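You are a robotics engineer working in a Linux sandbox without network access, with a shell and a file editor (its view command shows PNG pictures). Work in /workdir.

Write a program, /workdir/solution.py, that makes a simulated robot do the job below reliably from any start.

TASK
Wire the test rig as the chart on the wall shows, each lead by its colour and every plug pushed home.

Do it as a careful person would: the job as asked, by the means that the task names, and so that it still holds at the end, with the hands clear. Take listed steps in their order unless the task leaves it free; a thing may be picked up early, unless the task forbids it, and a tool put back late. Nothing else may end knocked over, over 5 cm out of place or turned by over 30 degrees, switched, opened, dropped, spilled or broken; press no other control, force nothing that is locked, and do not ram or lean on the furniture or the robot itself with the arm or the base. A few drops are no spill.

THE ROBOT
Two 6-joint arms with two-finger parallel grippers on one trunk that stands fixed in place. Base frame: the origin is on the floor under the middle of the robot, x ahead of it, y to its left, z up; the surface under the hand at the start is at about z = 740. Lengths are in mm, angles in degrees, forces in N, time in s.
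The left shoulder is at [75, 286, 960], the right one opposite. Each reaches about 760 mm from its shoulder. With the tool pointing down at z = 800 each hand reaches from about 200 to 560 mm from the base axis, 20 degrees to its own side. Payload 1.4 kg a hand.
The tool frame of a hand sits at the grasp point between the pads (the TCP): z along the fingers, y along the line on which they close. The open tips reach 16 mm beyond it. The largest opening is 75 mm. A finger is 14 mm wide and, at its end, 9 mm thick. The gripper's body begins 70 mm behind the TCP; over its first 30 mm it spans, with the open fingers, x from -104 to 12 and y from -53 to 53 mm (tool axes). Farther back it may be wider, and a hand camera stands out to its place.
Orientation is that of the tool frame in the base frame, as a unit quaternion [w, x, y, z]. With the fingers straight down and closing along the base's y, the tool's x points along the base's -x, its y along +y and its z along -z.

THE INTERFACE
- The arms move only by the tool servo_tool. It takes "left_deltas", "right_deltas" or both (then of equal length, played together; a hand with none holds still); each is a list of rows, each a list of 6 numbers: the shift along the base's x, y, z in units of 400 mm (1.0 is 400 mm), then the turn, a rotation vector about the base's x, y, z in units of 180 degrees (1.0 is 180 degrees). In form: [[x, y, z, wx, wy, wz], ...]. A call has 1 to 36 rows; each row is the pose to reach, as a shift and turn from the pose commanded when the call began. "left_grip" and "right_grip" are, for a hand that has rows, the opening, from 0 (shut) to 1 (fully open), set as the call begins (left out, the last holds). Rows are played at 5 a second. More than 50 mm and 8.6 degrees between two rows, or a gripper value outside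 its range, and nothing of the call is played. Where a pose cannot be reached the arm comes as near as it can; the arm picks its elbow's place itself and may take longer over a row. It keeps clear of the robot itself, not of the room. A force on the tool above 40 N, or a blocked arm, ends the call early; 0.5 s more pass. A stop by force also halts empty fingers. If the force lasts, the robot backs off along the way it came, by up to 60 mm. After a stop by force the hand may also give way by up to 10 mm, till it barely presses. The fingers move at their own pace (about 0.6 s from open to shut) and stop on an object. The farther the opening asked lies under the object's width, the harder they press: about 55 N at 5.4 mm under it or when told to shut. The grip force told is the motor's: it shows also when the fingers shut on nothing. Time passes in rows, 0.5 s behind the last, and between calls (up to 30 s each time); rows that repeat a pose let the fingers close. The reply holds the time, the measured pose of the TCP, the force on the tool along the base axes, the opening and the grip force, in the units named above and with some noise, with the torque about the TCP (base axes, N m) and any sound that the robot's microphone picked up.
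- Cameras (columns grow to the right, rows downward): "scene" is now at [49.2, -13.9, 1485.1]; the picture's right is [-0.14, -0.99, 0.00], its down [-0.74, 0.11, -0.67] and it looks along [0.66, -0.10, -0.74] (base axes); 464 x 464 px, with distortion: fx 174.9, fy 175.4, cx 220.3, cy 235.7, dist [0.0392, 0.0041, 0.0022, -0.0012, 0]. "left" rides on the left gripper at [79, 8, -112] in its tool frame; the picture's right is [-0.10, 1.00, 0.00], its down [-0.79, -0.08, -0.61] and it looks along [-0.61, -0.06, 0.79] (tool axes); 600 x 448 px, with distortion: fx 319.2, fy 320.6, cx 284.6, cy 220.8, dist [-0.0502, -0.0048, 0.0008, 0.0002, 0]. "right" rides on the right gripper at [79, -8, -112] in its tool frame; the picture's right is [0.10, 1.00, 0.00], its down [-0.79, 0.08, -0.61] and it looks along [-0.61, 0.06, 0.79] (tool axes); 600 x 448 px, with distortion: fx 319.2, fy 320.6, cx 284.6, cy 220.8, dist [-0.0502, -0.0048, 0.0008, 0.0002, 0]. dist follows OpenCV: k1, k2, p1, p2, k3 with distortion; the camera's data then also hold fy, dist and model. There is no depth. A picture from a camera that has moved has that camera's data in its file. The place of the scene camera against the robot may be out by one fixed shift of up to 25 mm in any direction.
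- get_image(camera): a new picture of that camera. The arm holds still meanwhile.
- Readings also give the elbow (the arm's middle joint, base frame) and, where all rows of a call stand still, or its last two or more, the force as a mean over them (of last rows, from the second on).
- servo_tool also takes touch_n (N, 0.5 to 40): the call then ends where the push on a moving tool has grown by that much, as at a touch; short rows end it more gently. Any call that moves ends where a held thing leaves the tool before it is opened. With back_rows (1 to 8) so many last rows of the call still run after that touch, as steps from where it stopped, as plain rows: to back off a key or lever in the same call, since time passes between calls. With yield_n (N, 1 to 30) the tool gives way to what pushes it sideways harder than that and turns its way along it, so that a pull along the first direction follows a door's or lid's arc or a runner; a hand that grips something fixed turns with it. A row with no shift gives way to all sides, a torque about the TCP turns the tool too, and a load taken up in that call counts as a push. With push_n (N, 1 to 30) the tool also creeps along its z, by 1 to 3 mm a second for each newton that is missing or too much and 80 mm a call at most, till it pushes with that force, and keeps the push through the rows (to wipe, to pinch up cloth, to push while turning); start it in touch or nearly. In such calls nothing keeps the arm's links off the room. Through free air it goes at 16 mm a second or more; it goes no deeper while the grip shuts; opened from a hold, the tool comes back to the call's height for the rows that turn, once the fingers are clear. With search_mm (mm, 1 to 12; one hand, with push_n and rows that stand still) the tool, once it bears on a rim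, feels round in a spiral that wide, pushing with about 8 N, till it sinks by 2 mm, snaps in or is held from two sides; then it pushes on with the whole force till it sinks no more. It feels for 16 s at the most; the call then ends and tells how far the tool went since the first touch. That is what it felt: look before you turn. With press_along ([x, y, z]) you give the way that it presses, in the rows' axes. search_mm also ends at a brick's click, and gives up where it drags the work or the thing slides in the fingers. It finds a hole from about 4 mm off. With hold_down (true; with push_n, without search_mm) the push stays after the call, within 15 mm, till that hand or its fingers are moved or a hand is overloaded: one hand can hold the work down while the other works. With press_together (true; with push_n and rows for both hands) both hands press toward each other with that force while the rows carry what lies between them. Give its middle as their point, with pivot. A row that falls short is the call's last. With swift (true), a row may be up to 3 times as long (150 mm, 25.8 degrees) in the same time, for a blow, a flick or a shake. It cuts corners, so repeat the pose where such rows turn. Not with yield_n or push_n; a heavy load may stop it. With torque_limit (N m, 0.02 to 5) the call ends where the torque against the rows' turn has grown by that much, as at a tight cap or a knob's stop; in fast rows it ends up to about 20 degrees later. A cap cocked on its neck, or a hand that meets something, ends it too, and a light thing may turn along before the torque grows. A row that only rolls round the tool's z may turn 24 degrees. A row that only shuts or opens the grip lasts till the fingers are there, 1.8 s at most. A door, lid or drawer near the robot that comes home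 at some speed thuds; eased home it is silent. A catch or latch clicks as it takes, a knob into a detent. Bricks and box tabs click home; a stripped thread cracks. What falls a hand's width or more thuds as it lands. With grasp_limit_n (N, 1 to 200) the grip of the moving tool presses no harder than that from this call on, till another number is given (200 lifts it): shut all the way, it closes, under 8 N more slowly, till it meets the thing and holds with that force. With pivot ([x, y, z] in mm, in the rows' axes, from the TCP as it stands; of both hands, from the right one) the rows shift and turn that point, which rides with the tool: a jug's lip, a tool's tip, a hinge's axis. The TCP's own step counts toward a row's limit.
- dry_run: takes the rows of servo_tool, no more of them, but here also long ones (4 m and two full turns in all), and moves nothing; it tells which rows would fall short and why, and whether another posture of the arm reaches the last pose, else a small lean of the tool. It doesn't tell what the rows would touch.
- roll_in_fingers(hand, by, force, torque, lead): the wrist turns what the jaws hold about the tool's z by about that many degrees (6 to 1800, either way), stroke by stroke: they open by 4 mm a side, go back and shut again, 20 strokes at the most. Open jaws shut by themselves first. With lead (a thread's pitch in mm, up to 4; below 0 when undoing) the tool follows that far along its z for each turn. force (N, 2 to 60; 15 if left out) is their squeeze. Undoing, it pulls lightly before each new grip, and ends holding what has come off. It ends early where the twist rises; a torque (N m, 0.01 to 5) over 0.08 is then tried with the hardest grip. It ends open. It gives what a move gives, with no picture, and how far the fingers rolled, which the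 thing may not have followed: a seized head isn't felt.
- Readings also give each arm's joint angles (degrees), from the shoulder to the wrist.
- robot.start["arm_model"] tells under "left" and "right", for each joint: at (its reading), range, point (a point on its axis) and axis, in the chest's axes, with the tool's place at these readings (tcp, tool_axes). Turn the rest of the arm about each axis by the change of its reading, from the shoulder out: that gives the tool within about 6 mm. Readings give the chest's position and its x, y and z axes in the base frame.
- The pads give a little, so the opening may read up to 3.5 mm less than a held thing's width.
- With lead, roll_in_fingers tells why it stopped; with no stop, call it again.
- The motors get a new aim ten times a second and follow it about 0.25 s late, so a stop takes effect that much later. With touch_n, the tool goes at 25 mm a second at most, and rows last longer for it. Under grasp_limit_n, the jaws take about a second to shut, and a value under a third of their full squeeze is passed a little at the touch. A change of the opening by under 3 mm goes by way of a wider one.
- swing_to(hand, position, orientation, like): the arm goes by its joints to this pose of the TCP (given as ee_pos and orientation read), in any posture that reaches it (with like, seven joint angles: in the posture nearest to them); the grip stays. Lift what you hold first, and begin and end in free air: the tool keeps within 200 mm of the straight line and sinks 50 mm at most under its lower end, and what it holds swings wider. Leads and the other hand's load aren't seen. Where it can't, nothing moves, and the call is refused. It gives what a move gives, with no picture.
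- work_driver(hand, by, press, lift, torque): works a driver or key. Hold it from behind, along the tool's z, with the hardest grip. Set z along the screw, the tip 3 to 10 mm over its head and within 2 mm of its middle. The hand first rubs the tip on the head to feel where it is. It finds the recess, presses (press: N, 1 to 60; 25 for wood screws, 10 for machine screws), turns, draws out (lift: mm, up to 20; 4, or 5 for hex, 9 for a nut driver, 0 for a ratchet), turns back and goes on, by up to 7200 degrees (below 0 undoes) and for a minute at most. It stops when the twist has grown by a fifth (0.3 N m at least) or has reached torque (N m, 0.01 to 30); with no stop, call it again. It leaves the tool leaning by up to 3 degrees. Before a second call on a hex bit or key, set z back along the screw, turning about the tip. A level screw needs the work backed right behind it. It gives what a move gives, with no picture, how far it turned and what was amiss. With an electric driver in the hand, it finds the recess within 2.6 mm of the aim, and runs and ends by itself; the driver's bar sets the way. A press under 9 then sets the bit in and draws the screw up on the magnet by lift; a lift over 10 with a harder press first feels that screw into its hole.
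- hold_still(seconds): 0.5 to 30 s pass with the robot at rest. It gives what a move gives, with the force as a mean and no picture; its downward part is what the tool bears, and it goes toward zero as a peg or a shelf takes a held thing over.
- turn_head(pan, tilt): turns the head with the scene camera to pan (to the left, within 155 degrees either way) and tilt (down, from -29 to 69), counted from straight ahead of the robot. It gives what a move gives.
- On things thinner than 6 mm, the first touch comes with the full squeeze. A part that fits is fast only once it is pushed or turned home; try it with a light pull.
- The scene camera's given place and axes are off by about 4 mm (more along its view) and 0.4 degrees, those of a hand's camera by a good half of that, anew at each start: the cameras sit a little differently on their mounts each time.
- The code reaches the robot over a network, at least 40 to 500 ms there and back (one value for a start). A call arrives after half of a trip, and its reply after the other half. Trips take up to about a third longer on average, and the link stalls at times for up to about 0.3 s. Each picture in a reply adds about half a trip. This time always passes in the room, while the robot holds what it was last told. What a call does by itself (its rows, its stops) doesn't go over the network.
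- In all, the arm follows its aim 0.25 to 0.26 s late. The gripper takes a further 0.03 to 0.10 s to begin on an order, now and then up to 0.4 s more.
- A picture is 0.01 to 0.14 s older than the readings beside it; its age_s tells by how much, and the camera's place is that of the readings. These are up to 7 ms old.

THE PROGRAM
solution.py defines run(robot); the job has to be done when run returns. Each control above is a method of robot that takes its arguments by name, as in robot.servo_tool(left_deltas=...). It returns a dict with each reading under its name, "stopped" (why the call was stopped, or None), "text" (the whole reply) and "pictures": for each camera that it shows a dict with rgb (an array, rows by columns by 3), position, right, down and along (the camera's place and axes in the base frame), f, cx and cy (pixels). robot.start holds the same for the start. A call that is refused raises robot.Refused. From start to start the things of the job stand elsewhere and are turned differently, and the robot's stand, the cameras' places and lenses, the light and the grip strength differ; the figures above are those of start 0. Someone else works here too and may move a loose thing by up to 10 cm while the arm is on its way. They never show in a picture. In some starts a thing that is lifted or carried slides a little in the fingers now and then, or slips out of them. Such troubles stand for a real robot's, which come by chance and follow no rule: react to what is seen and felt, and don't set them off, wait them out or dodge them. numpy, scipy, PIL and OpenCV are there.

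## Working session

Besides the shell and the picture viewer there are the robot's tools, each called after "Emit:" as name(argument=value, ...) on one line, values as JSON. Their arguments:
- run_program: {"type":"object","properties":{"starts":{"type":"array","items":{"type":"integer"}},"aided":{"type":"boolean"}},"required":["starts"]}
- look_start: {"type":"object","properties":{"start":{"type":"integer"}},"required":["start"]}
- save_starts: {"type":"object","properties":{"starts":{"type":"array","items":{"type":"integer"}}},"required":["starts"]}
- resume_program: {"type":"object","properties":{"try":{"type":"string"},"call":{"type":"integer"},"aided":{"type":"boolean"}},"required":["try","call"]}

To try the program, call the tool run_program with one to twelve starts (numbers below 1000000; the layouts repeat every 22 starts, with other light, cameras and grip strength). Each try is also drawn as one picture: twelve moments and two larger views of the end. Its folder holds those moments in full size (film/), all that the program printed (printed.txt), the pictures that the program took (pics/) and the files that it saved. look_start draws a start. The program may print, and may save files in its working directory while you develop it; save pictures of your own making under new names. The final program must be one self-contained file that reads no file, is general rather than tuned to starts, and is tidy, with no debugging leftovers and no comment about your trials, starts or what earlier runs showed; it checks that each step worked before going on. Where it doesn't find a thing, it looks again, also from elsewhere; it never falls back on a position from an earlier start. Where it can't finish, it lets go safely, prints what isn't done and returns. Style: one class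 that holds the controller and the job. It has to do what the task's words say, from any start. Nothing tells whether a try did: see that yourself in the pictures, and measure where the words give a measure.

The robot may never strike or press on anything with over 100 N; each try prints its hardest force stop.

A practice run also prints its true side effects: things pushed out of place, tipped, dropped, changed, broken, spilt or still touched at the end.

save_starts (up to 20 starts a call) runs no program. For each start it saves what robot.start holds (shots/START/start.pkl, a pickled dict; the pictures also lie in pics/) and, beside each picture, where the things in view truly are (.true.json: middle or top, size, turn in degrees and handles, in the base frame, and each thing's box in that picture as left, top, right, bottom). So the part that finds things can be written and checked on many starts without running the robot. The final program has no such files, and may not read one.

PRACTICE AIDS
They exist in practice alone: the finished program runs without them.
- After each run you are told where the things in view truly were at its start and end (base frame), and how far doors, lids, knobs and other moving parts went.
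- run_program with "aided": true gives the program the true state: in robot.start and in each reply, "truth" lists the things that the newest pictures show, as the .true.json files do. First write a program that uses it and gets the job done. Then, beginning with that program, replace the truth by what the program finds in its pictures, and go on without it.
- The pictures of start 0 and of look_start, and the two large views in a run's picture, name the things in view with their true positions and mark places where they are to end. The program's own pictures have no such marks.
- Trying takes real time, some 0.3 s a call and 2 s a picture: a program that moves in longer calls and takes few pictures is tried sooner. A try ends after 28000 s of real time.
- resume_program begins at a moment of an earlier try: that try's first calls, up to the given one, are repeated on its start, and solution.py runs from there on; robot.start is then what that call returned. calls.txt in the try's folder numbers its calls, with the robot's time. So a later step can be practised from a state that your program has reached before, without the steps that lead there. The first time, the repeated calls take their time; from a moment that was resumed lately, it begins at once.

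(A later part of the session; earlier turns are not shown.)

```bash
cd /workdir && sed -n 316,750p part1.py
```

```text
            arm.command, arm.aim = part[-1], last
            stopped = self.reply["stopped"] or ("out of reach" in self.reply["text"] and "out of reach")
            if stopped:
                self.regain(arm)
                raise Trouble("the arm was stopped: %s" % stopped)

    def stand_gap(self, tool, opening):
        """How much nearer to the robot's stand a hand with this pose (base frame) may come."""
        x, _, z = self.hand_at(tool, opening)
        front, middle, half = STAND
        return np.min(x + 3 * np.maximum(np.abs(z - middle) - half, 0)) - front

    def off_stand(self, arm, q, opening):
        """These joint angles, or ones nearby that keep the hand off the robot's stand."""
        tool = self.forward(arm, q)[0]
        lack = min(-self.stand_gap(tool, opening), 20.0)
        return self.solve(arm, pose((lack, 0, 0)) @ tool, q)[0] if lack > 0.05 else q

    def take_reply(self, arm, reply):
        self.reply = reply
        self.listen(reply)
        arm.opening = reply[arm.hand + "_grip_width"]
        angles = np.array(reply[arm.hand + "_joint angles"], float)[JOINTS]
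        self.follow_motors(arm, self.read_tool(arm.hand), angles)

    def listen(self, reply):
        heard = str(reply.get("heard", ""))
        self.snapped |= "snap" in heard
        self.popped |= "pop" in heard
        if heard not in ("", "None", "[]"): self.note("  heard", heard)  # dev

    def follow_motors(self, arm, tool, near):
        """Take the joint angles from a reading of the tool. The links trail them by the play."""
        arm.q = self.solve(arm, tool, near)[0]
        arm.link = np.clip(arm.link, arm.q - PLAY, arm.q + PLAY)

    def regain(self, arm):
        """After a stop neither arm's commanded pose is known, so command one to where it stands."""
        for other in self.arms.values():
            other.adrift = other is not arm
        arm.command, arm.aim = self.read_tool(arm.hand), arm.q
        x, y, z, w = Rotation.from_matrix(arm.command[:3, :3]).as_quat().tolist()
        try:
            self.take_reply(arm, self.robot.swing_to(
                hand=arm.hand, position=arm.command[:3, 3].tolist(), orientation=[w, x, y, z],
                like=list(self.reply[arm.hand + "_joint angles"])))
        except self.robot.Refused as refusal:
            print("The arm's command could not be reset:", refusal)

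    def path(self, arm, start, end, speed):
        """Joint angles that ease the tool between two postures, straight but for keeping off the wall."""
        first, last = self.forward(arm, start)[0], self.forward(arm, end)[0]
        span = difference(last, first)
        seconds = max(np.linalg.norm(span[:3]) / speed, np.abs(end - start).max() / (speed / 5))
        count = int(5 * seconds) + 2
        result, detour = [], np.zeros(6)
        for t in np.arange(1, count) / count:
            share = t * t * (3 - 2 * t)
            q = start + (end - start) * share
            goal = self.forward(arm, q)[0]
            goal[:3, 3] = first[:3, 3] + span[:3] * share
            fronts = [carry(self.base() @ tool, HAND_BOX)[:, 0].max() for tool in (first, goal, last)]
            allowed = max(fronts[0] * (1 - share) + fronts[2] * share, WALL_X - 35)
            goal[0, 3] -= max(fronts[1] - allowed, 0.0)
            detour = self.solve(arm, goal, q + detour, 2.0, 0.5)[0] - q
            result.append(q + detour)
        return result + [end]

    def lead_along(self, arm, postures, speed):
        """Commands for going through these postures, leading each joint by its friction and play."""
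        aims, start, lead = [], arm.link, arm.aim - arm.link
        for end in postures:
            lead = np.select([end < start - 0.08, end > start + 0.08], arm.leads, np.clip(lead, *arm.leads))
            aims += [q + lead for q in self.path(arm, start, end, speed)]
            start = end
        return aims

    def move(self, arm, postures, speed, opening=None):
        """Move through these postures in free air, and learn how much lead each joint needs."""
        aims = self.lead_along(arm, postures, speed)
        arm.link = ([arm.link] + postures)[-2]
        used = np.outer((-1, 1), postures[-1] - arm.link) > 1.0
        self.play(arm, aims + aims[-1:] * 2, opening)
        usual = np.outer((-1, 1), FRICTION + PLAY)
        arm.leads += used * (0.25 * np.clip(postures[-1] - arm.link, -0.4, 0.4) + 0.08 * (usual - arm.leads))

    def go(self, arm, *goals, speed=150.0, opening=None):
        """Move the tool through free air along these poses."""
        postures = [self.posture(arm, goal) for goal in goals]
        if any(q is None for q in postures):
            raise Trouble("a pose is out of reach")
        self.move(arm, postures, speed, opening)

    def back_off(self, arm, shift, speed=100.0):
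        """Shift the tool, and turn it only as far as the joints' limits demand."""
        q = self.solve(arm, inverse(self.base()) @ pose(shift) @ self.tool(arm), self.angles(arm), 6.0, 0.5)[0]
        self.move(arm, [q - self.offset(arm, q)], speed)

    def levers(self, arm, point):
        """How far (mm) a point of the tool moves in the rig's frame for a degree of each joint."""
        base = self.base()
        tool, jacobian = self.forward(arm, self.angles(arm))
        sweep, axes = base[:3, :3] @ jacobian[:3], base[:3, :3] @ jacobian[3:]
        return sweep + np.radians(np.cross(axes.T, point - carry(base, tool[:3, 3]))).T

    def press(self, arm, goal, point, speed, forces):
        """Move to a pose while pushing toward the rig at a point, by straining the soft joints.

        The push (N) goes from the first force to the second before the move,
        holds during it, and then goes through the other forces, one row each.
        """
        q = self.solve(arm, inverse(self.base()) @ goal, self.angles(arm))[0]
        aims = self.lead_along(arm, [q - self.offset(arm, q)], speed)
        per_newton = (1 + FLEX) * np.degrees(np.degrees(self.levers(arm, point)[0]) / 1000 / STIFFNESS)
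        rows = [(aims[0], force) for force in np.linspace(*forces[:2], 4)[1:]]
        rows += [(aim, forces[1]) for aim in aims] + [(aims[-1], force) for force in forces[2:]]
        self.play(arm, [aim + force * per_newton for aim, force in rows])

    def grip(self, arm, opening, rows=5):
        self.play(arm, [arm.aim] * rows, opening)

    @staticmethod
    def make_hand_points():
        """Points on the shut hand, and how they move for each mm that it opens."""
        parts = []
        for part in HAND_SHAPE:
            rings = [[(x, y, z) for x in np.linspace(low, high, 5) for y in (-half, 0, half)]
                     for z, low, high, half in part]
            parts.append(np.vstack([np.linspace(a, b, 4).reshape(-1, 3) for a, b in zip(rings, rings[1:])]))
        spread = [np.sign(parts[0]) * (0, 0.5, 0)] + [np.zeros_like(part) for part in parts[1:]]
        return np.vstack(parts), np.vstack(spread)

    def hand_at(self, tool, opening):
        """The x, y and z of the points on a hand with this pose."""
        shut, spread = self.hand_points
        return carry(tool, shut + opening * spread).T

    def has_room(self, arm, goal, margin=4.0, gap=0.0, opening=30.0, bend=28.0):
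        """Whether the arm reaches a pose with its elbow bent and its hand clear of the rig and the stand."""
        x, y, z = self.hand_at(goal, opening)
        hits = (np.abs(y) < 425) & (((x > -14) & (z < -30)) | ((x > -3) & (z < 36)) | ((x > 8) & (z < 85)))
        hits |= max(x.max(), carry(goal, HAND_BOX)[:, 0].max()) > WALL_X - 13
        for socket in self.plugged:
            hits |= (x > -42) & (np.abs(y - socket[1]) < 12) & (np.abs(z) < 12)
        if hits.any() or self.stand_gap(inverse(self.base()) @ goal, opening) < gap - 25:
            return False
        q = self.posture(arm, goal, margin)
        return q is not None and q[ELBOW] > bend and self.stand_gap(self.forward(arm, q)[0], opening) > gap

    def raised(self, arm, place):
        """A pose above this one from which the hand can move about freely, as a list of one or none."""
        above = place.copy()
        above[0, 3], above[2, 3] = min(place[0, 3], -55.0), max(place[2, 3], TRAVEL_Z)
        useful = np.linalg.norm(above - place) > 10 and self.posture(arm, above) is not None
        return [above] if useful else []

    def travel(self, arm, goal, opening=None):
        """Move to a pose by way of the free space above the mat."""
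        if self.busy and self.busy is not arm:
            self.park(self.busy)
        self.busy = arm
        up = self.raised(arm, self.tool(arm))
        if up and opening == 0 and arm.opening > 5:      # rise first, so as not to shut on a lead
            self.go(arm, up.pop(), speed=200.0)
        self.go(arm, *up, *self.raised(arm, goal), goal, speed=200.0, opening=opening)

    def park(self, arm):
        """Put an arm aside, high and clear of the mat."""
        aside = self.base() @ tool_pose((250, 480 * SIDE[arm.hand], 1000))
        if np.linalg.norm(aside[:3, 3] - self.tool(arm)[:3, 3]) > 30:
            self.go(arm, *self.raised(arm, self.tool(arm)), aside, speed=250.0)
        self.busy = None

    # -------------------------------------------------------------- pictures

    def look(self, arm):
        """A new picture from a hand, with all that is needed to measure in it."""
        reply = self.robot.get_image(camera=arm.hand)
        self.listen(reply)
        picture = reply["pictures"][arm.hand]
        self.follow_motors(arm, self.read_camera(picture) @ inverse(arm.told_mount), arm.q)
        self.age_errors(arm)
        view = self.make_view(picture, self.tool(arm) @ arm.mount)
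        view.free = self.clear_of_gripper(view, arm)
        return view

    @staticmethod
    def make_view(picture, camera):
        rgb = picture["rgb"].astype(np.float32)
        lens = np.array([[picture["f"], 0, picture["cx"]],
                         [0, picture.get("fy", picture["f"]), picture["cy"]], [0, 0, 1.0]])
        return SimpleNamespace(
            rgb=rgb, soft=np.sqrt(rgb + 4) / 4, twins=[], camera=camera, lens=lens, tint=None, colours={},
            dist=np.array(picture.get("dist", np.zeros(5)), float),
            free=np.ones(rgb.shape[:2], np.uint8))

    @staticmethod
    def project(view, points):
        """Pixels of points given in the camera's frame."""
        depth = np.maximum(points[..., 2], 1e-3)
        x, y = (np.clip(points[..., i] / depth, -3, 3) for i in (0, 1))
        k1, k2, p1, p2 = view.dist[:4]
        r2 = np.minimum(x * x + y * y, 3.0)
        scale = 1 + k1 * r2 + k2 * r2 * r2
        bent = np.stack([x * scale + 2 * p1 * x * y + p2 * (r2 + 2 * x * x),
                         y * scale + 2 * p2 * x * y + p1 * (r2 + 2 * y * y)], -1)
        return bent * np.diag(view.lens)[:2] + view.lens[:2, 2]

    def pixels(self, view, points):
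        """Pixels of points given in the rig's frame."""
        return self.project(view, carry(inverse(view.camera), points))

    @staticmethod
    def on_plane(view, pixels, axis, level):
        """Where the rays of these pixels meet a plane across one of the rig's axes."""
        flat = cv2.undistortPoints(np.asarray(pixels, float).reshape(-1, 1, 2), view.lens, view.dist)
        rays = np.c_[flat[:, 0], np.ones(len(flat))] @ view.camera[:3, :3].T
        reach = (level - view.camera[axis, 3]) / rays[:, axis]
        return view.camera[:3, 3] + rays * np.where(reach > 0, reach, 1e5)[:, None]

    @staticmethod
    def sample(image, pixels, how=cv2.INTER_LINEAR):
        return cv2.remap(image, pixels.astype(np.float32), None, how)

    @staticmethod
    def fill(mask, pixels, value=1):
        hull = cv2.convexHull(np.round(pixels * 8).astype(np.int32))
        cv2.fillConvexPoly(mask, hull, value, shift=3)

    def clear_of_gripper(self, view, arm):
        parts = [list(itertools.product((-100, 12), (-41, 41), (-100, -70)))]
        end = [(6, 0, 14.7), (6, 2.7, 14.7), (-6, 0, 14), (-6, 2.7, 14)]
        middle = [(6.7, 1.2, -14.8), (6.7, 7.6, -14.8), (-33, 1.4, -14.8), (-33, 7.6, -14.8)]
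        root = [(8, 3, -70), (8, 23, -70), (8, 22, -51), (-90, 5, -50), (-90, 22, -50), (-90, 22, -70)]
        for sign in (1, -1):
            parts += [(np.array(part) + (0, arm.opening / 2, 0)) * (1, sign, 1)
                      for part in (end + middle, middle + root)]
        free = np.ones_like(view.free)
        for part in parts:
            self.fill(free, self.project(view, carry(inverse(arm.mount), part)), 0)
        return cv2.erode(free, np.ones((3, 3), np.uint8))

    def find_edges(self, view, place, edges, reach):
        """Search the picture across each model edge.

        Gives for each sample the length in view that it stands for, and the
        pixel, normal and strength of what was found. If the view has twins, only
        edges count that are at the same pixels in all of them.
        """
        at = self.project(view, carry(place, edges[:, :3]))
        along = self.project(view, carry(place, edges[:, :3] + 0.1 * edges[:, 3:6])) - at
        length = 10 * np.linalg.norm(along, axis=1) + 1e-9
        along *= 10 / length[:, None]
        normal = along[:, ::-1] * (1, -1)
        bright = self.project(view, carry(place, edges[:, :3] + 0.1 * edges[:, 6:9])) - at
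        sign = np.sign((bright * normal).sum(1))[:, None]
        steps = np.arange(-reach - 1.0, reach + 1.01, 0.5)
        grid = (at[:, None, None] + normal[:, None, None] * steps[:, None, None]
                + along[:, None, None] * np.array([-1.0, 0.0, 1.0])[:, None]).reshape(len(at), -1, 2)
        profile = np.array([self.sample(soft, grid, cv2.INTER_CUBIC).reshape(len(at), -1, 3, 3).mean(2)
                            for soft in [view.soft] + view.twins])
        slope = profile[:, :, 2:] - profile[:, :, :-2]
        slope = np.where(sign == 0, np.sqrt((slope ** 2).mean(3)), slope.mean(3) * sign).min(0)
        free = self.sample(view.free, grid, cv2.INTER_NEAREST).reshape(len(at), -1, 3).all(2)
        slope *= free[:, 2:] & free[:, :-2]
        steps = steps[1:-1]
        best = 1 + np.argmax((slope * np.exp(-0.5 * (steps / reach) ** 2))[:, 1:-1], 1)
        before, peak, after = (slope[np.arange(len(at)), best + i] for i in (-1, 0, 1))
        shift = steps[best] + 0.25 * np.clip(
            (before - after) / np.minimum(before - 2 * peak + after, -1e-6), -2, 2)
        middle = free.shape[1] // 2
        visible = free[:, middle - 3:middle + 4].all(1)
        strength = np.minimum(peak / 0.12, 1.0) * (peak > 0.035) * (peak > np.maximum(before, after) - 0.01)
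        return length * visible, at + normal * shift[:, None], normal, strength

    def fit(self, view, place, outline, pivot, doubt, reaches, noise=1.0, start=np.zeros(6)):
        """Fit a model's pose in the camera's frame to the edges in the picture.

        outline(pose) gives the model's edges. The pose may shift and turn about
        the frame pivot, as far as the covariance doubt allows. The result tells
        the length (pixels) of the edges that match, and their share of all.
        """
        prior, inner = inverse(doubt), inverse(pivot) @ place
        change, known, matched, total = start, prior, 0.0, 0.0
        place = pivot @ pose(change[:3], change[3:]) @ inner
        for reach in reaches:
            edges = outline(place)
            found = (edges[:, :3], *self.find_edges(view, place, edges, reach))
            points, length, pixels, normal, strength = (part[found[1] > 0] for part in found)
            length = np.minimum(length, 5.0)
            for _ in range(4):
                seen = carry(place, points)
                miss = ((pixels - self.project(view, seen)) * normal).sum(1)
                pull = np.c_[normal, -(normal * seen[:, :2]).sum(1) / seen[:, 2]]
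                pull = pull * view.lens[0, 0] / seen[:, 2:] @ pivot[:3, :3]
                lever = carry(inverse(pivot), seen) - change[:3]
                jacobian = np.c_[pull, np.radians(np.cross(lever, pull))]
                weight = strength * ramp(length, -1, 3) / (1 + (miss / (reach / 4)) ** 2) / noise ** 2
                known = prior + jacobian.T @ (jacobian * weight[:, None])
                change = change + np.linalg.solve(known, jacobian.T @ (weight * miss) - prior @ change)
                place = pivot @ pose(change[:3], change[3:]) @ inner
            matched, total = length[(np.abs(miss) < 0.9) & (strength > 0)].sum(), length.sum()
        return SimpleNamespace(place=place, change=change, doubt=inverse(known),
                               matched=matched, share=matched / max(total, 1.0))

    def support(self, view, place, edges):
        """The length (pixels) of these edges that shows strongly. Edges that fall together count once."""
        length, pixels, _, strength = self.find_edges(view, place, edges, 2)
        at, length = self.project(view, carry(place, edges[:, :3])), np.minimum(length, 5.0)
        overlap = (np.linalg.norm(at[:, None] - at, axis=2) < 4) @ length / 8
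        return np.sum(length / np.maximum(overlap, 1) * strength * (np.linalg.norm(pixels - at, axis=1) < 0.9))

    @staticmethod
    def ratios(rgb):
        """Each pixel's two colour ratios and its brightness, as logarithms."""
        red, green, blue = np.moveaxis(np.log(rgb + 6), -1, 0)
        return np.stack([red - green, blue - green, (red + green + blue) / 3], -1)

    @staticmethod
    def hue(tint, colour):
        """How much these tints look like a strong colour, from 0 to 1."""
        wanted = np.array(TINTS[colour], np.float32)
        part = tint[..., :2] @ wanted / (wanted @ wanted)
        stray = np.linalg.norm(tint[..., :2] - part[..., None] * wanted, axis=-1) / np.linalg.norm(wanted)
        return ramp(part, 0.25, 0.5) * ramp(stray / np.maximum(part, 0.2), 0.5, 0.3)

    def tints(self, view):
        """The picture's colour ratios and brightness, counted from the mat's."""
        if view.tint is None:
            tint = self.ratios(view.rgb)
            grid = np.stack(np.meshgrid(np.arange(-330, -20, 4.0), np.arange(-470, 470, 4.0), MAT_Z), -1)
            pixels = self.pixels(view, grid[:, :, 0])
            mat = self.sample(tint, pixels)[self.sample(view.free, pixels, cv2.INTER_NEAREST) > 0]
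            if len(mat) < 50:
                raise Trouble("the mat is not in view")
            view.tint = tint - np.median(mat, 0)
        return view.tint

    def likeness(self, view, colour):
        """How much each pixel looks like this colour, from 0 to 1."""
        if colour not in view.colours:
            likeness = self.whiteness(view) if colour == "white" else self.hue(self.tints(view), colour)
            view.colours[colour] = (likeness * view.free).astype(np.float32)
        return view.colours[colour]

    def whiteness(self, view):
        """White is told from the mat right around it."""
        tint = cv2.GaussianBlur(self.tints(view), (0, 0), 0.8)
        mat = ((np.linalg.norm(tint[..., :2], axis=2) < 0.15) & (tint[..., :2].sum(2) < 0.14)) * view.free
        mat = mat.astype(np.float32)
        near = cv2.GaussianBlur(tint * mat[..., None], (0, 0), 14)
        tint = tint - near / (cv2.GaussianBlur(mat, (0, 0), 14)[..., None] + 1e-3)
        grey = ramp(np.linalg.norm(tint[..., :2] - np.float32(TINTS["white"]), axis=2), 0.3, 0.18)
        if view.camera[2, 3] < 130:       # in the hand's shadow, brightness tells nothing
            return grey * ramp(tint[..., :2].sum(2), 0.08, 0.18)
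        return (grey * ramp(tint[..., :2].sum(2) + 0.3 * tint[..., 2], 0.12, 0.26)
                * ramp(tint[..., 2], -0.45, -0.15))

    def clutter(self, view, colour):
        """How much each pixel looks like a lead of another colour. The blurred rims of coloured ones look white."""
        if "not " + colour not in view.colours:
            others = sum(self.likeness(view, other) for other in TINTS if other not in (colour, "white"))
            if colour != "white":
                rim = cv2.dilate(self.likeness(view, colour), np.ones((5, 5), np.uint8))
                others = others + self.likeness(view, "white") * (1 - rim)
            view.colours["not " + colour] = np.minimum(others, 1)
        return view.colours["not " + colour]

    def crowding(self, view, colour, place, back, front, side):
        """How much of the mat around a plug is taken by other leads. What is hidden counts a little."""
        grid = np.dstack(np.meshgrid(np.arange(back, front, 1.5), np.linspace(-side, side, 31), -2.0))
        pixels = self.pixels(view, carry(place, grid))
        return np.mean(self.sample(self.clutter(view, colour), pixels) + 0.03 * (1 - self.sample(view.free, pixels)))

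    # ------------------------------------------------------- finding the rig

    @staticmethod
    def hole_edges(socket):
        _, y, kind = socket
        w, h = np.array(KINDS[kind].hole) / 2
        if KINDS[kind].round:
            angles = np.radians(np.arange(0, 360, 30))
            return np.array([(0, y + w * c, w * s, 0, -s * w / 2, c * w / 2, 0, c, s)
                             for c, s in zip(np.cos(angles), np.sin(angles))])
        edges = []
        for sign in (1, -1):
            edges.append(edge((0, y - w + 1, sign * h), (0, y + w - 1, sign * h), 5, (0, 0, sign)))
            edges.append(edge((0, y + sign * w, 1 - h), (0, y + sign * w, h - 1), 4, (0, sign, 0)))
        return np.vstack(edges)

    def make_rig_edges(self):
        edges = [self.hole_edges(socket) for socket in PORTS + DEVICES]
        for y, (w, low, high) in [(0.0, HUB_FACE)] + [(y, DEVICE_FACE) for _, y, _ in DEVICES]:
            count = int(w / 4)
            edges.append(edge((0, y - w + 4, high), (0, y + w - 4, high), count, (0, 0, 1)))
            edges.append(edge((0, y - w + 4, low), (0, y + w - 4, low), count, (0, 0, -1 if y else 1)))
            for sign in (1, -1):
                edges.append(edge((1, y + sign * w, low + 4), (1, y + sign * w, high - 4), 6))
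        w, _, high = HUB_FACE
        edges.append(edge((RIG_DEPTH, 5 - w, high + 1), (RIG_DEPTH, w - 5, high + 1), 30, (-1, 0, 0)))
        return np.vstack(edges)

    def match_rig(self, view):
        """Match the colours of the boxes' tops. Gives the score and where the rig seems to be."""
        tint = self.tints(view)
        white = ramp(tint[..., 2], 0.1, 0.5) * ramp(np.linalg.norm(tint[..., :2] - 0.18, axis=2), 0.3, 0.15)
        dark = ramp(tint[..., 2], -0.15, -0.5)
        layers = np.dstack([white, self.likeness(view, "blue"), self.likeness(view, "red"), dark])
        x, y = np.meshgrid(np.arange(-240, 320, 3.0), np.arange(-750, 750, 3.0))
        grid, row = np.dstack([x, y, np.full_like(x, HUB_FACE[2])]), (x > -12) & (x < RIG_DEPTH)
        boxes = {name: row & (np.abs(y - at) < DEVICE_FACE[0]) for name, at, _ in DEVICES}
        rest = boxes["BATTERY"] | boxes["JOYSTICK"] | boxes["CAMERA"] | boxes["SPEAKER"]
        parts = (row & (np.abs(y) < HUB_FACE[0]), boxes["SONAR"], boxes["SERVO"], rest)
        near = [cv2.dilate(part.astype(np.uint8), np.ones((11, 11), np.uint8)) for part in parts]
        template = np.dstack([2.0 * part - around for part, around in zip(parts, near)]) * (1, 2, 2, 0.4)
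        rows, columns = np.nonzero(np.any(template, axis=2))
        corner = rows.min(), columns.min()
        template = template[corner[0]:rows.max() + 1, corner[1]:columns.max() + 1].astype(np.float32)
        best = (-np.inf, None)
        for yaw in np.arange(-15, 15.1, 1.5):
            turn = pose(turn=(0, 0, yaw))
            flat = self.sample(layers.astype(np.float32), self.pixels(view, carry(turn, grid)))
            _, score, _, at = cv2.minMaxLoc(cv2.matchTemplate(flat, template, cv2.TM_CCORR))
            if score > best[0]:
                best = (score, turn @ pose(grid[at[::-1]] - grid[corner]))
        return best[0] / template[template > 0].sum(), best[1]

    def find_rig_from_head(self):
        """Place the robot roughly in the rig's frame."""
        for pan, tilt in ((0, 55), (-10, 45), (12, 50)):
            self.robot.turn_head(pan=pan, tilt=tilt)
            picture = self.robot.get_image(camera="scene")["pictures"]["scene"]
            score, rig = self.match_rig(self.make_view(picture, self.base() @ self.read_camera(picture)))
            if score > 0.3:
                self.state[:4] = difference(inverse(rig) @ self.base(), np.eye(4))[[0, 1, 2, 5]]
```

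```bash
cd /workdir && sed -n 1,420p part2.py
```

```text
    def overlook(self, arm, point, yaw=0.0):
        """Look down on a point of the mat."""
        usual = np.clip((carry(inverse(self.base()), point)[0] - 330) / 10, -15, 15)
        for yaw, lean, height in itertools.product((yaw, 0), usual + np.array([0, 12, -12, 24]), (290, 250, 340)):
            goal = tool_pose((0, 0, 0), yaw, lean)
            eye = carry(pose(point, (0, 0, yaw)), (-height * np.tan(np.radians(lean + 20)), 0, height))
            goal[:3, 3] = eye - goal[:3, :3] @ arm.mount[:3, 3]
            if self.has_room(arm, goal):
                self.travel(arm, goal, opening=0.0)
                self.mat_view = self.look(arm)
                self.track_rig(arm, self.mat_view)
                return self.mat_view
        return None

    def survey_points(self, side):
        nearest = carry(self.base(), (215, 0, 0))[0]
        return [np.array([x, y * side, REST_Z]) for x, y in
                ((-100, 110), (-100, 330), (max(-255, nearest), 330), (max(-255, nearest), 110))]

    @staticmethod
    def merge(plugs):
        """One entry for each plug that was seen more than once, best first."""
        result = []
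        for plug in sorted(plugs, key=lambda plug: -plug.score):
            if all(np.linalg.norm(plug.place[:3, 3] - other.place[:3, 3]) > 30 for other in result):
                result.append(plug)
        return result

    def survey(self, arm):
        """Note the plugs that lie on this arm's side of the mat."""
        for point in self.survey_points(SIDE[arm.hand]):
            view = self.overlook(arm, point)
            for colour, (device, _) in self.leads.items() if view else ():
                found = self.loose.get(colour, []) + self.spot_plugs(view, colour, device[2])
                self.loose[colour] = self.merge(found)[:2]

    @staticmethod
    def supposed(point):
        """A plug that should lie about here, but has not been seen there."""
        return SimpleNamespace(place=pose((*point[:2], REST_Z)), score=0.0, hemmed=0.0)

    def find_plug(self, colour, socket):
        """Look for the loose plug that is meant for this socket, first where it was seen last.

        One that cannot be seen from anywhere is supposed to be hidden near there.
        """
        mate = self.mate(colour, socket)
        count = 1 if mate in self.plugged else 2
        points = self.survey_points(1) + self.survey_points(-1)
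        known = self.loose.get(colour, [])[:count]
        last = self.meant_for(known, colour, socket)
        expected = np.r_[last.place[:2, 3] if last else (-150, socket[1]), REST_Z]
        if mate in self.plugged:
            anchor = np.array([-40, mate[1], REST_Z])
            expected = anchor + (expected - anchor) * min(1.0, LEAD_REACH / np.linalg.norm(expected - anchor))
        points.sort(key=lambda point: np.linalg.norm(point - expected))
        found, yaw = [], (0, 35, -35)[self.failures[socket] % 3]
        for point in [expected] + points:
            view = self.overlook(self.arm_near(point[1], socket[1]), point, yaw)
            found = self.merge(found + (self.spot_plugs(view, colour, socket[2]) if view else []))[:count]
            sure = [plug for plug in found if plug.score > 0.75]
            self.note("seen", colour, f1(point[:2], 0), [(f1(p.place[:2, 3], 0), round(heading(p.place)), f1([p.score, p.hemmed], 2)) for p in found])  # dev
            near = [plug for plug in sure if np.linalg.norm(plug.place[:3, 3] - expected) < 120]
            if len(sure) == count:
                break
            if near and len(known) == count:
                found = near[:1] + [plug for plug in known if plug is not last]
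                break
        if len(found) < count:
            unseen = [plug.place[:3, 3] for plug in known] + [expected]
            unseen.sort(key=lambda point: -sum(np.linalg.norm(point - plug.place[:3, 3]) for plug in found))
            found.append(self.supposed(unseen[0]))
        self.loose[colour] = found
        return self.meant_for(found, colour, socket)

    def mate(self, colour, socket):
        """The other socket of a lead."""
        device, port = self.leads[colour]
        return port if socket == device else device

    def meant_for(self, plugs, colour, socket):
        """Of a lead's plugs the one on the side of this socket, if there is any."""
        side = socket[1] - self.mate(colour, socket)[1]
        return max(plugs, key=lambda plug: plug.place[1, 3] * side, default=None)

    def arm_near(self, y, side):
        """The arm on this side, unless y lies well over on the other."""
        return self.arms["left" if (y if abs(y) > 180 else side) > 0 else "right"]

    # ------------------------------------------------------------- the chart

    def read_chart(self, view):
        """The two sockets of each colour. Empty unless the whole chart reads clearly."""

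        def wall(points):
            points = CHART + np.insert(points, 0, 0.0, axis=-1)
            return self.ratios(self.sample(view.rgb, self.pixels(view, points)))

        grid = np.dstack(np.meshgrid(np.arange(-300.0, 300), np.arange(-200.0, 200)))
        tint = wall(grid)
        red = self.hue(tint - np.median(tint[100:300, 100:500], (0, 1)), "red") > 0.5
        _, _, sizes, spots = cv2.connectedComponentsWithStats(red.astype(np.uint8))
        spots = spots[(sizes[:, 2:4].max(1) < 18) & (sizes[:, 4] > 8)] + grid[0, 0]
        if len(spots) < 4:
            return {}
        pins = spots[np.linalg.norm(CHART_PINS[:, None] - spots, axis=2).argmin(1)]
        if np.ptp(pins - CHART_PINS, axis=0).max() > 30:
            return {}
        warp = cv2.getPerspectiveTransform(np.float32(CHART_PINS), np.float32(pins))
        patch = np.dstack(np.meshgrid(np.arange(-11.0, 12), np.arange(-3.0, 4)))

        def line_colour(point):
            across = wall(cv2.perspectiveTransform(patch + point, warp)).mean(0)
            across = (across - across[[0, 1, -2, -1]].mean(0))[6:-6]
            scores = {colour: self.hue(across, colour).sum() for colour in TINTS if colour != "white"}
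            colour = max(scores, key=scores.get)
            if scores[colour] > 1:
                return colour
            return "white" if np.ptp(across[:, 2]) > 0.1 else None

        ports, devices = ([line_colour(point) for point in row] for row in (CHART_PORTS, CHART_DEVICES))
        self.note("chart", ports, devices)  # dev
        if any(ports.count(colour) != 1 or devices.count(colour) != 1 for colour in TINTS):
            return {}
        leads = {colour: (DEVICES[devices.index(colour)], PORTS[ports.index(colour)]) for colour in TINTS}
        return leads if all(device[2] == port[2] for device, port in leads.values()) else {}

    def study_chart(self, arm):
        for position, lean in (((-230, 0, 300), 62), ((-250, 60 * SIDE[arm.hand], 300), 55),
                               ((-200, 0, 340), 52), ((-270, 0, 260), 68)):
            if not self.leads and self.has_room(arm, tool_pose(position, 0, lean)):
                self.travel(arm, tool_pose(position, 0, lean), opening=0.0)
                self.leads = self.read_chart(self.look(arm))

    # -------------------------------------------------------------- planning

    @staticmethod
    def hold(lean, yaw=0.0, along=-6.3):
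        """A hand's pose in the frame of a lying plug, with its fingertips just above the mat."""
        hand = tool_pose((0, 0, 0), yaw, lean)
        tips = carry(hand, FINGER_CORNERS)
        hand[:3, 3] = -carry(hand, FINGERTIP) + (along, 0, 0)
        hand[2, 3] = -4.5 - tips[:, 2].min()
        return hand

    @staticmethod
    def twist(hold):
        """The angle between the pads and the plug in this hold."""
        return np.degrees(np.arcsin(abs(hold[0, 1])))

    def opening_for(self, hold, kind):
        return KINDS[kind].width + 13 + 0.6 * max(self.twist(hold) - 10, 0)

    def can_take(self, arm, place, hold, kind, margin=7.0, gap=8.0):
        return all(self.has_room(arm, pose((0, 0, height)) @ place @ hold, margin, gap,
                                 self.opening_for(hold, kind), 50.0) for height in (0, 50))

    def arms_for(self, socket):
        return sorted(self.arms.values(), key=lambda arm: -SIDE[arm.hand] * socket[1])

    def can_insert(self, arm, socket, lean):
        return all(self.posture(arm, self.home(socket, gap) @ self.hold(lean), 7.0) is not None for gap in (0, 45))

    def plan_insertion(self, place, socket):
        """An arm and a hold for taking a lying plug straight into its socket, if there is one.

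        The fingers flare, so the hand has to lean back to get a plug home.
        """
        for arm in self.arms_for(socket):
            for lean, yaw in ((45, 0), (45, 10), (45, -10), (40, 0), (40, 10), (40, -10)):
                hold = self.hold(lean, yaw)
                if self.can_take(arm, place, hold, socket[2]) and self.can_insert(arm, socket, lean):
                    return arm, hold
        return None

    def holds_from_above(self, place, socket):
        """Arms and holds for taking a plug from above, most natural first.

        Near the stand or the rig the hand has to be twisted against the plug. With
        each hold comes the one that results when the shutting jaws turn the plug.
        """
        options = sorted(itertools.product((15, 0, -12, 30, 45), (0, 12, -12, 24, -24, 35, -35), (0, 180),
                                           range(1 + (socket in PORTS))),
                         key=lambda o: abs(o[0] - 12) / 15 + abs(o[1]) / 6 + o[2] / 30 + 4 * o[3])
        for lean, yaw, flip, other in options:
            arm, hold = self.arms_for(socket)[other], self.hold(lean, yaw + flip, -2.0)
            over_lead = flip and lean < 10 and abs(yaw) > 12
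            if not over_lead and self.can_take(arm, place, hold, socket[2], gap=6.0):
                yield arm, hold, self.hold(lean, flip, -2.0)

    def resting_places(self, colour, socket, yaws=(40, 20, 60, 0)):
        """Poses in front of a socket in which a plug may be laid down, best first."""
        mate = self.mate(colour, socket)
        side = np.sign(socket[1] - mate[1])
        options = []
        for x, shift, yaw in itertools.product((-90, -120, -150, -185, -220), (-90, -60, -30, 0, 30), yaws):
            place = pose((x, socket[1] + side * shift, REST_Z), (0, 0, side * yaw))
            slack = LEAD_REACH - np.linalg.norm(place[:2, 3] - (-40, mate[1]))
            if mate not in self.plugged or slack > 30:
                cost = abs(x + 115) / 100 + abs(shift + 10) / 100 + abs(yaw - 40) / 50
                options.append((cost + 40 * self.crowding(self.mat_view, colour, place, -40, 32, 28), place))
        return [place for _, place in sorted(options, key=lambda option: option[0])]

    def plan_turn(self, start, colour, socket):
        """How to bring a plug to where it can be taken for plugging in: arm, hold, new place and next hold.

        There is no next hold if the hand has to let go of the plug there. None if the plug is out of reach.
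        """
        holds = list(itertools.islice(self.holds_from_above(start, socket), 10))
        holds = holds[self.failures[socket] % 4:] or holds
        if not holds:
            return None
        self.overlook(self.arms_for(socket)[0], np.array([-150, socket[1], REST_Z]))
        final, places = self.hold(45), self.resting_places(colour, socket)
        for place, (arm, hold, aligned) in itertools.product(places[:50], holds[:4]):
            if aligned[1, 1] > 0 and self.can_insert(arm, socket, 45) and all(
                    self.can_take(arm, place, either, socket[2], 10.0, 14.0) for either in (final, aligned)):
                return arm, hold, place, final
        places = self.resting_places(colour, socket, (40, 70, 100, 130, 0, -40, -90))
        for place, (arm, hold, aligned) in itertools.product(places, holds[:6]):
            if self.can_take(arm, place, aligned, socket[2], 9.0) and any(
                    self.can_take(self.arms_for(socket)[0], place, self.hold(lean), socket[2], 12.0, 25.0)
                    for lean in (15, 0)):
                return arm, hold, place, None
        return None

    def lead_grips(self, view, colour, socket, end):
        """Poses on a lead near this end, along it and with bare mat for the fingers, best first."""
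        own, others = self.likeness(view, colour), self.clutter(view, colour)
        grid = np.dstack(np.meshgrid(np.arange(-240.0, 240, 4), np.arange(-240.0, 240, 4), 0.0)) + (*end[:2], LEAD_Z)
        points = grid[self.sample(own, self.pixels(view, grid)) > 0.7]
        spans, mate = np.linalg.norm(points - end, axis=1), self.mate(colour, socket)
        hanging = (mate in self.plugged) & (np.linalg.norm(points[:, :2] - (-40, mate[1]), axis=1) < 110)
        points = points[(spans > 45) & ~hanging & (points[:, 0] < -30) & (np.abs(points[:, 1]) < 500)][:600]
        if len(points) == 0:
            return []
        patch = np.dstack(np.meshgrid(np.arange(-10.0, 23, 2), np.arange(-20.0, 21, 2), 0.0))
        between, options = np.abs(patch[..., 1]) < LEAD_OPENING / 2 - 3, []
        for yaw in range(-120, 121, 10):
            pixels = self.pixels(view, points[:, None] + carry(pose(turn=(0, 0, yaw)), patch).reshape(-1, 3))
            lead, rest, free = (self.sample(layer, pixels).reshape(-1, *between.shape)
                                for layer in (own, others, view.free))
            through = (lead * between).max(1)[:, :11].mean(1)
            blocked = (rest + lead * ~between + 0.05 * (1 - free)).mean((1, 2))
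            costs = np.linalg.norm(points - end, axis=1) / 100 + 60 * blocked + 3 * (1 - through) + abs(yaw) / 200
            options += [(costs[i], pose(points[i], (0, 0, yaw))) for i in np.nonzero((through > 0.6) & (blocked < 0.04))[0]]
        return [place for _, place in sorted(options, key=lambda option: option[0])]

    def plan_tug(self, view, colour, socket, end):
        """An arm, a grip on a lead and a hold for it, and the shifts that draw this end into the open."""
        for place in self.lead_grips(view, colour, socket, end)[:250]:
            away = (place[:3, 3] - end) * (1, 1, 0) / np.linalg.norm(place[:2, 3] - end[:2])
            goals = [np.array([x, end[1] + 70 * away[1], REST_Z]) for x in (-90, -120, -150, -180, -210)
                     if self.base()[0, 3] + STAND[0] + 85 < x and np.hypot(x - end[0], 70 * away[1]) > 50]
            goals.sort(key=lambda goal: abs(goal[0] + 130) / 300 + 40 * self.crowding(
                view, colour, pose(goal, (0, 0, heading(place))), -40, 40, 30))
            for arm, lean in itertools.product(self.arms_for((None, place[1, 3])), (10, -12, 30)):
                hold = pose((0, 0, 0.5)) @ self.hold(lean, 0, 0)
                if not all(self.has_room(arm, pose((0, 0, z)) @ place @ hold, 7.0, 4.0, LEAD_OPENING, 50.0)
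                           for z in (0, 30)):
                    continue
                for goal in goals:
                    shift = (goal - end) * (1, 1, 0)
                    shifts = [25 * away + (0, 0, 12), shift - 40 * away + (0, 0, 35), shift + (0, 0, 4)]
                    room = [self.has_room(arm, pose(step) @ place @ hold, 5.0, 2.0, 10.0) for step in shifts]
                    if all(room[1:]):
                        return arm, place, hold, list(itertools.compress(shifts, room))
        return None

    # -------------------------------------------------------------- handling

    @staticmethod
    def between_jaws(place):
        """The nearest pose (tool's frame) that shut jaws allow a plug."""
        flipped = place[1, 1] < 0
        pitch = np.degrees(np.arctan2(-place[2, 0], place[0, 0]))
        return pose(place[:3, 3] * (1, 0, 1), (0, pitch, 0)) @ pose(turn=(180 * flipped, 0, 0))

    def reach_for(self, arm, place, hold, height):
        """The hand's pose this high above a plug, turned a little if it has to be."""
        for yaw in (0, 4, -4, 8, -8):
            goal = pose((0, 0, height)) @ place @ pose(turn=(0, 0, yaw)) @ hold
            if self.posture(arm, goal) is not None:
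                return goal
        raise Trouble("the plug is out of reach")

    def locate(self, view, plug, colour, kind):
        """Find a lying plug again in a hand's picture from near by. None if it is not made out."""
        point, yaws = np.r_[plug.place[:2, 3], REST_Z], heading(plug.place) + np.arange(-24, 25, 6)
        found = self.lying_plug(view, self.likeness(view, colour), kind, point, yaws, 7.0)
        self.note("  hover", found and (f1(found.place[:3, 3]), round(heading(found.place)), f1([found.score, found.share], 2)))  # dev
        return found

    def close_in(self, arm, hold, plug, colour, kind):
        """Look how the fingertips miss their place around a plug. Gives the plug as now seen, and that miss.

        A lead may hang in the way of the camera; then the plug is taken to have stayed put.
        """
        found = self.follow_plug(self.look(arm), colour, kind, plug)
        plug = found or plug
        miss = carry(inverse(plug.place) @ self.tool(arm), FINGERTIP) - carry(hold, FINGERTIP)
        self.note("  at", f1(plug.place[:3, 3]), round(heading(plug.place)), found and round(found.share, 2), "miss", f1(miss))  # dev
        return plug, miss

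    def pick_up(self, arm, hold, plug, colour, kind):
        """Close in on a lying plug under the eye of the hand's camera, and grip it."""
        others = [other for other in self.loose[colour] if other is not plug]
        self.travel(arm, self.reach_for(arm, plug.place, hold, 50), opening=self.opening_for(hold, kind))
        view = self.look(arm)
        self.track_rig(arm, view)
        found = self.locate(view, plug, colour, kind)
        if found is None and self.cover(view, colour, kind, plug.place) < 0.3:
            raise Trouble("the %s plug is not where it was seen" % colour)
        plug, bias = found or plug, np.zeros(3)
        for height, tolerance in ((14, 0), (0, 1.0), (12, 0), (0, 1.15), (12, 0), (0, 1.5)):
            self.go(arm, self.reach_for(arm, plug.place, pose(bias) @ hold, height), speed=60.0)
            plug, miss = self.close_in(arm, hold, plug, colour, kind)
            if self.around(miss, kind, tolerance):
                break
            if height == 0:
                bias -= 0.7 * np.clip(miss, -6, 6)
        else:
            raise Trouble("the fingers did not get around the %s plug" % colour)
        self.shut_on(arm, plug.place, colour, kind, crooked=self.twist(hold) > 15)
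        self.loose[colour] = others
        clear = plug.place @ pose((-30, 0, 4)) @ inverse(plug.place) @ self.tool(arm)
        if self.has_room(arm, clear, gap=8.0):      # out from under any lead that lies on the tip
            self.go(arm, clear, speed=80.0)

    @staticmethod
    def around(miss, kind, tolerance):
        """Whether fingertips with this miss will grip a plug. A round one escapes if they are too high."""
        return np.all(np.abs(miss) < tolerance * np.array([3.0, 4.5, 3.5])) and not (KINDS[kind].round and miss[2] > 3.5)

    def shut_on(self, arm, place, colour, kind, crooked=False):
        """Shut the fingers on a plug with this pose. A crooked grip may hold it by its corners."""
        self.grip(arm, 0.0, 6)
        self.note("  width", arm.opening, self.reply[arm.hand + "_finger_force"])  # dev
        if not 2 * HALF_HEIGHT - 4.0 < arm.opening < (34.0 if crooked else KINDS[kind].width + 0.5):
            raise Trouble("the fingers did not shut on the %s plug alone" % colour)
        arm.held = SimpleNamespace(colour=colour, kind=kind, on_edge=arm.opening < KINDS[kind].width - 4.0,
                                   place=self.between_jaws(inverse(self.tool(arm)) @ place))

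    def let_go(self, arm):
        arm.held = None
        self.grip(arm, min(max(arm.opening, 11.0) + 12.5, FULL_OPENING), 4)

    @staticmethod
    def has_plug(arm):
        return arm.opening > KINDS[arm.held.kind].width - 6

    def check_grip(self, arm):
        if not self.has_plug(arm):
            raise Trouble("the %s plug slipped out" % arm.held.colour)

    def measure_held(self, arm, view, other):
        """Find how the plug sits between the fingers; it may have slid.

        Its edges are those that stay put in two views with different backgrounds.
        """
        held, view.twins, fits = arm.held, [other.soft], []
        doubt = np.diag(np.array([1.0, 0.02, 1.5, 0.02, 3.0, 0.02]) ** 2)
        for z, pitch in itertools.product((0, -2.5, 2.5, -5, 5), (0, -7, 7, -14, 14, -21, 21)):
            place = inverse(arm.mount) @ held.place @ pose((0, 0, z), (0, pitch, 0))
            fit = self.fit(view, place, lambda p: self.plug_edges(view, held.kind, p), place,
                           doubt, (4, 3, 2), 0.7)
            slide = difference(inverse(held.place) @ arm.mount @ fit.place, np.eye(4))
            fit.score = (self.support(view, fit.place, self.plug_edges(view, held.kind, fit.place))
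                         * (1 - 0.035 * np.linalg.norm(slide / np.repeat([1, 3], 3))))
            fit.slide = slide  # dev
            fits.append(fit)
        best = max(fits, key=lambda fit: fit.score)
        self.note("  held", round(best.share, 2), round(best.score), f1(best.slide[[0, 2, 4]]))  # dev
        if best.share > 0.35:
            held.place = arm.mount @ best.place
        return best.share > 0.35

    def set_down(self, arm, goal):
        self.travel(arm, pose((0, 0, 20)) @ goal)
        self.go(arm, pose((0, 0, 1)) @ goal, speed=50.0)

    def lay_down(self, arm, place):
        """Put the held plug on the mat with this pose. One that was taken on its edge is tipped over."""
        colour, goal, away = arm.held.colour, place @ inverse(arm.held.place), np.array([0, 0, 35.0])
        for side in (1, -1) if arm.held.on_edge else ():
            tilted = place @ pose(turn=(52 * side, 0, 0)) @ inverse(arm.held.place)
            tilted[2, 3] += MAT_Z + 2 - self.hand_at(tilted, 24.0)[2].min()
            if self.has_room(arm, tilted, gap=20.0):
                goal, away = tilted, place[:3, :3] @ (0, -20 * side, 8)
                break
        self.set_down(arm, goal)
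        self.let_go(arm)
        self.loose[colour] = [self.supposed(place[:3, 3])] + self.loose[colour]
        self.back_off(arm, away)

    def regrip(self, arm, place, hold):
        """Set the held plug down and lean the hand into a new hold.

        The loosened fingers keep the plug nearly straight. One that its lead has
        turned is squeezed ahead when they shut, so it is gripped farther ahead.
        """
        colour, kind, others = arm.held.colour, arm.held.kind, self.loose[arm.held.colour]
        self.set_down(arm, place @ inverse(arm.held.place))
        self.check_grip(arm)
        point, yaw = (self.tool(arm) @ arm.held.place)[:3, 3], heading(place)
        plug = SimpleNamespace(place=pose((*point[:2], REST_Z), (0, 0, yaw)), doubt=4 * np.eye(6))
        arm.held, self.loose[colour] = None, [self.supposed(point)] + others
        self.grip(arm, KINDS[kind].width + 6, 4)
        plug = self.locate(self.look(arm), plug, colour, kind) or plug
        ahead = pose((0.012 * KINDS[kind].width * self.twist(inverse(place) @ plug.place), 0, 0))
        goals = [pose(plug.place[:3, 3], (0, 0, yaw)) @ ahead @ hold]
        for tolerance in (1.0, 1.15, 1.3, 1.6):
            try:
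                self.go(arm, *goals, speed=80.0)
            except Trouble as trouble:      # a plug that turns in the fingers can pass for one that is lost
                print("While leaning the hand:", trouble)
                continue
            plug, miss = self.close_in(arm, ahead @ hold, plug, colour, kind)
            if self.around(miss, kind, tolerance):
```

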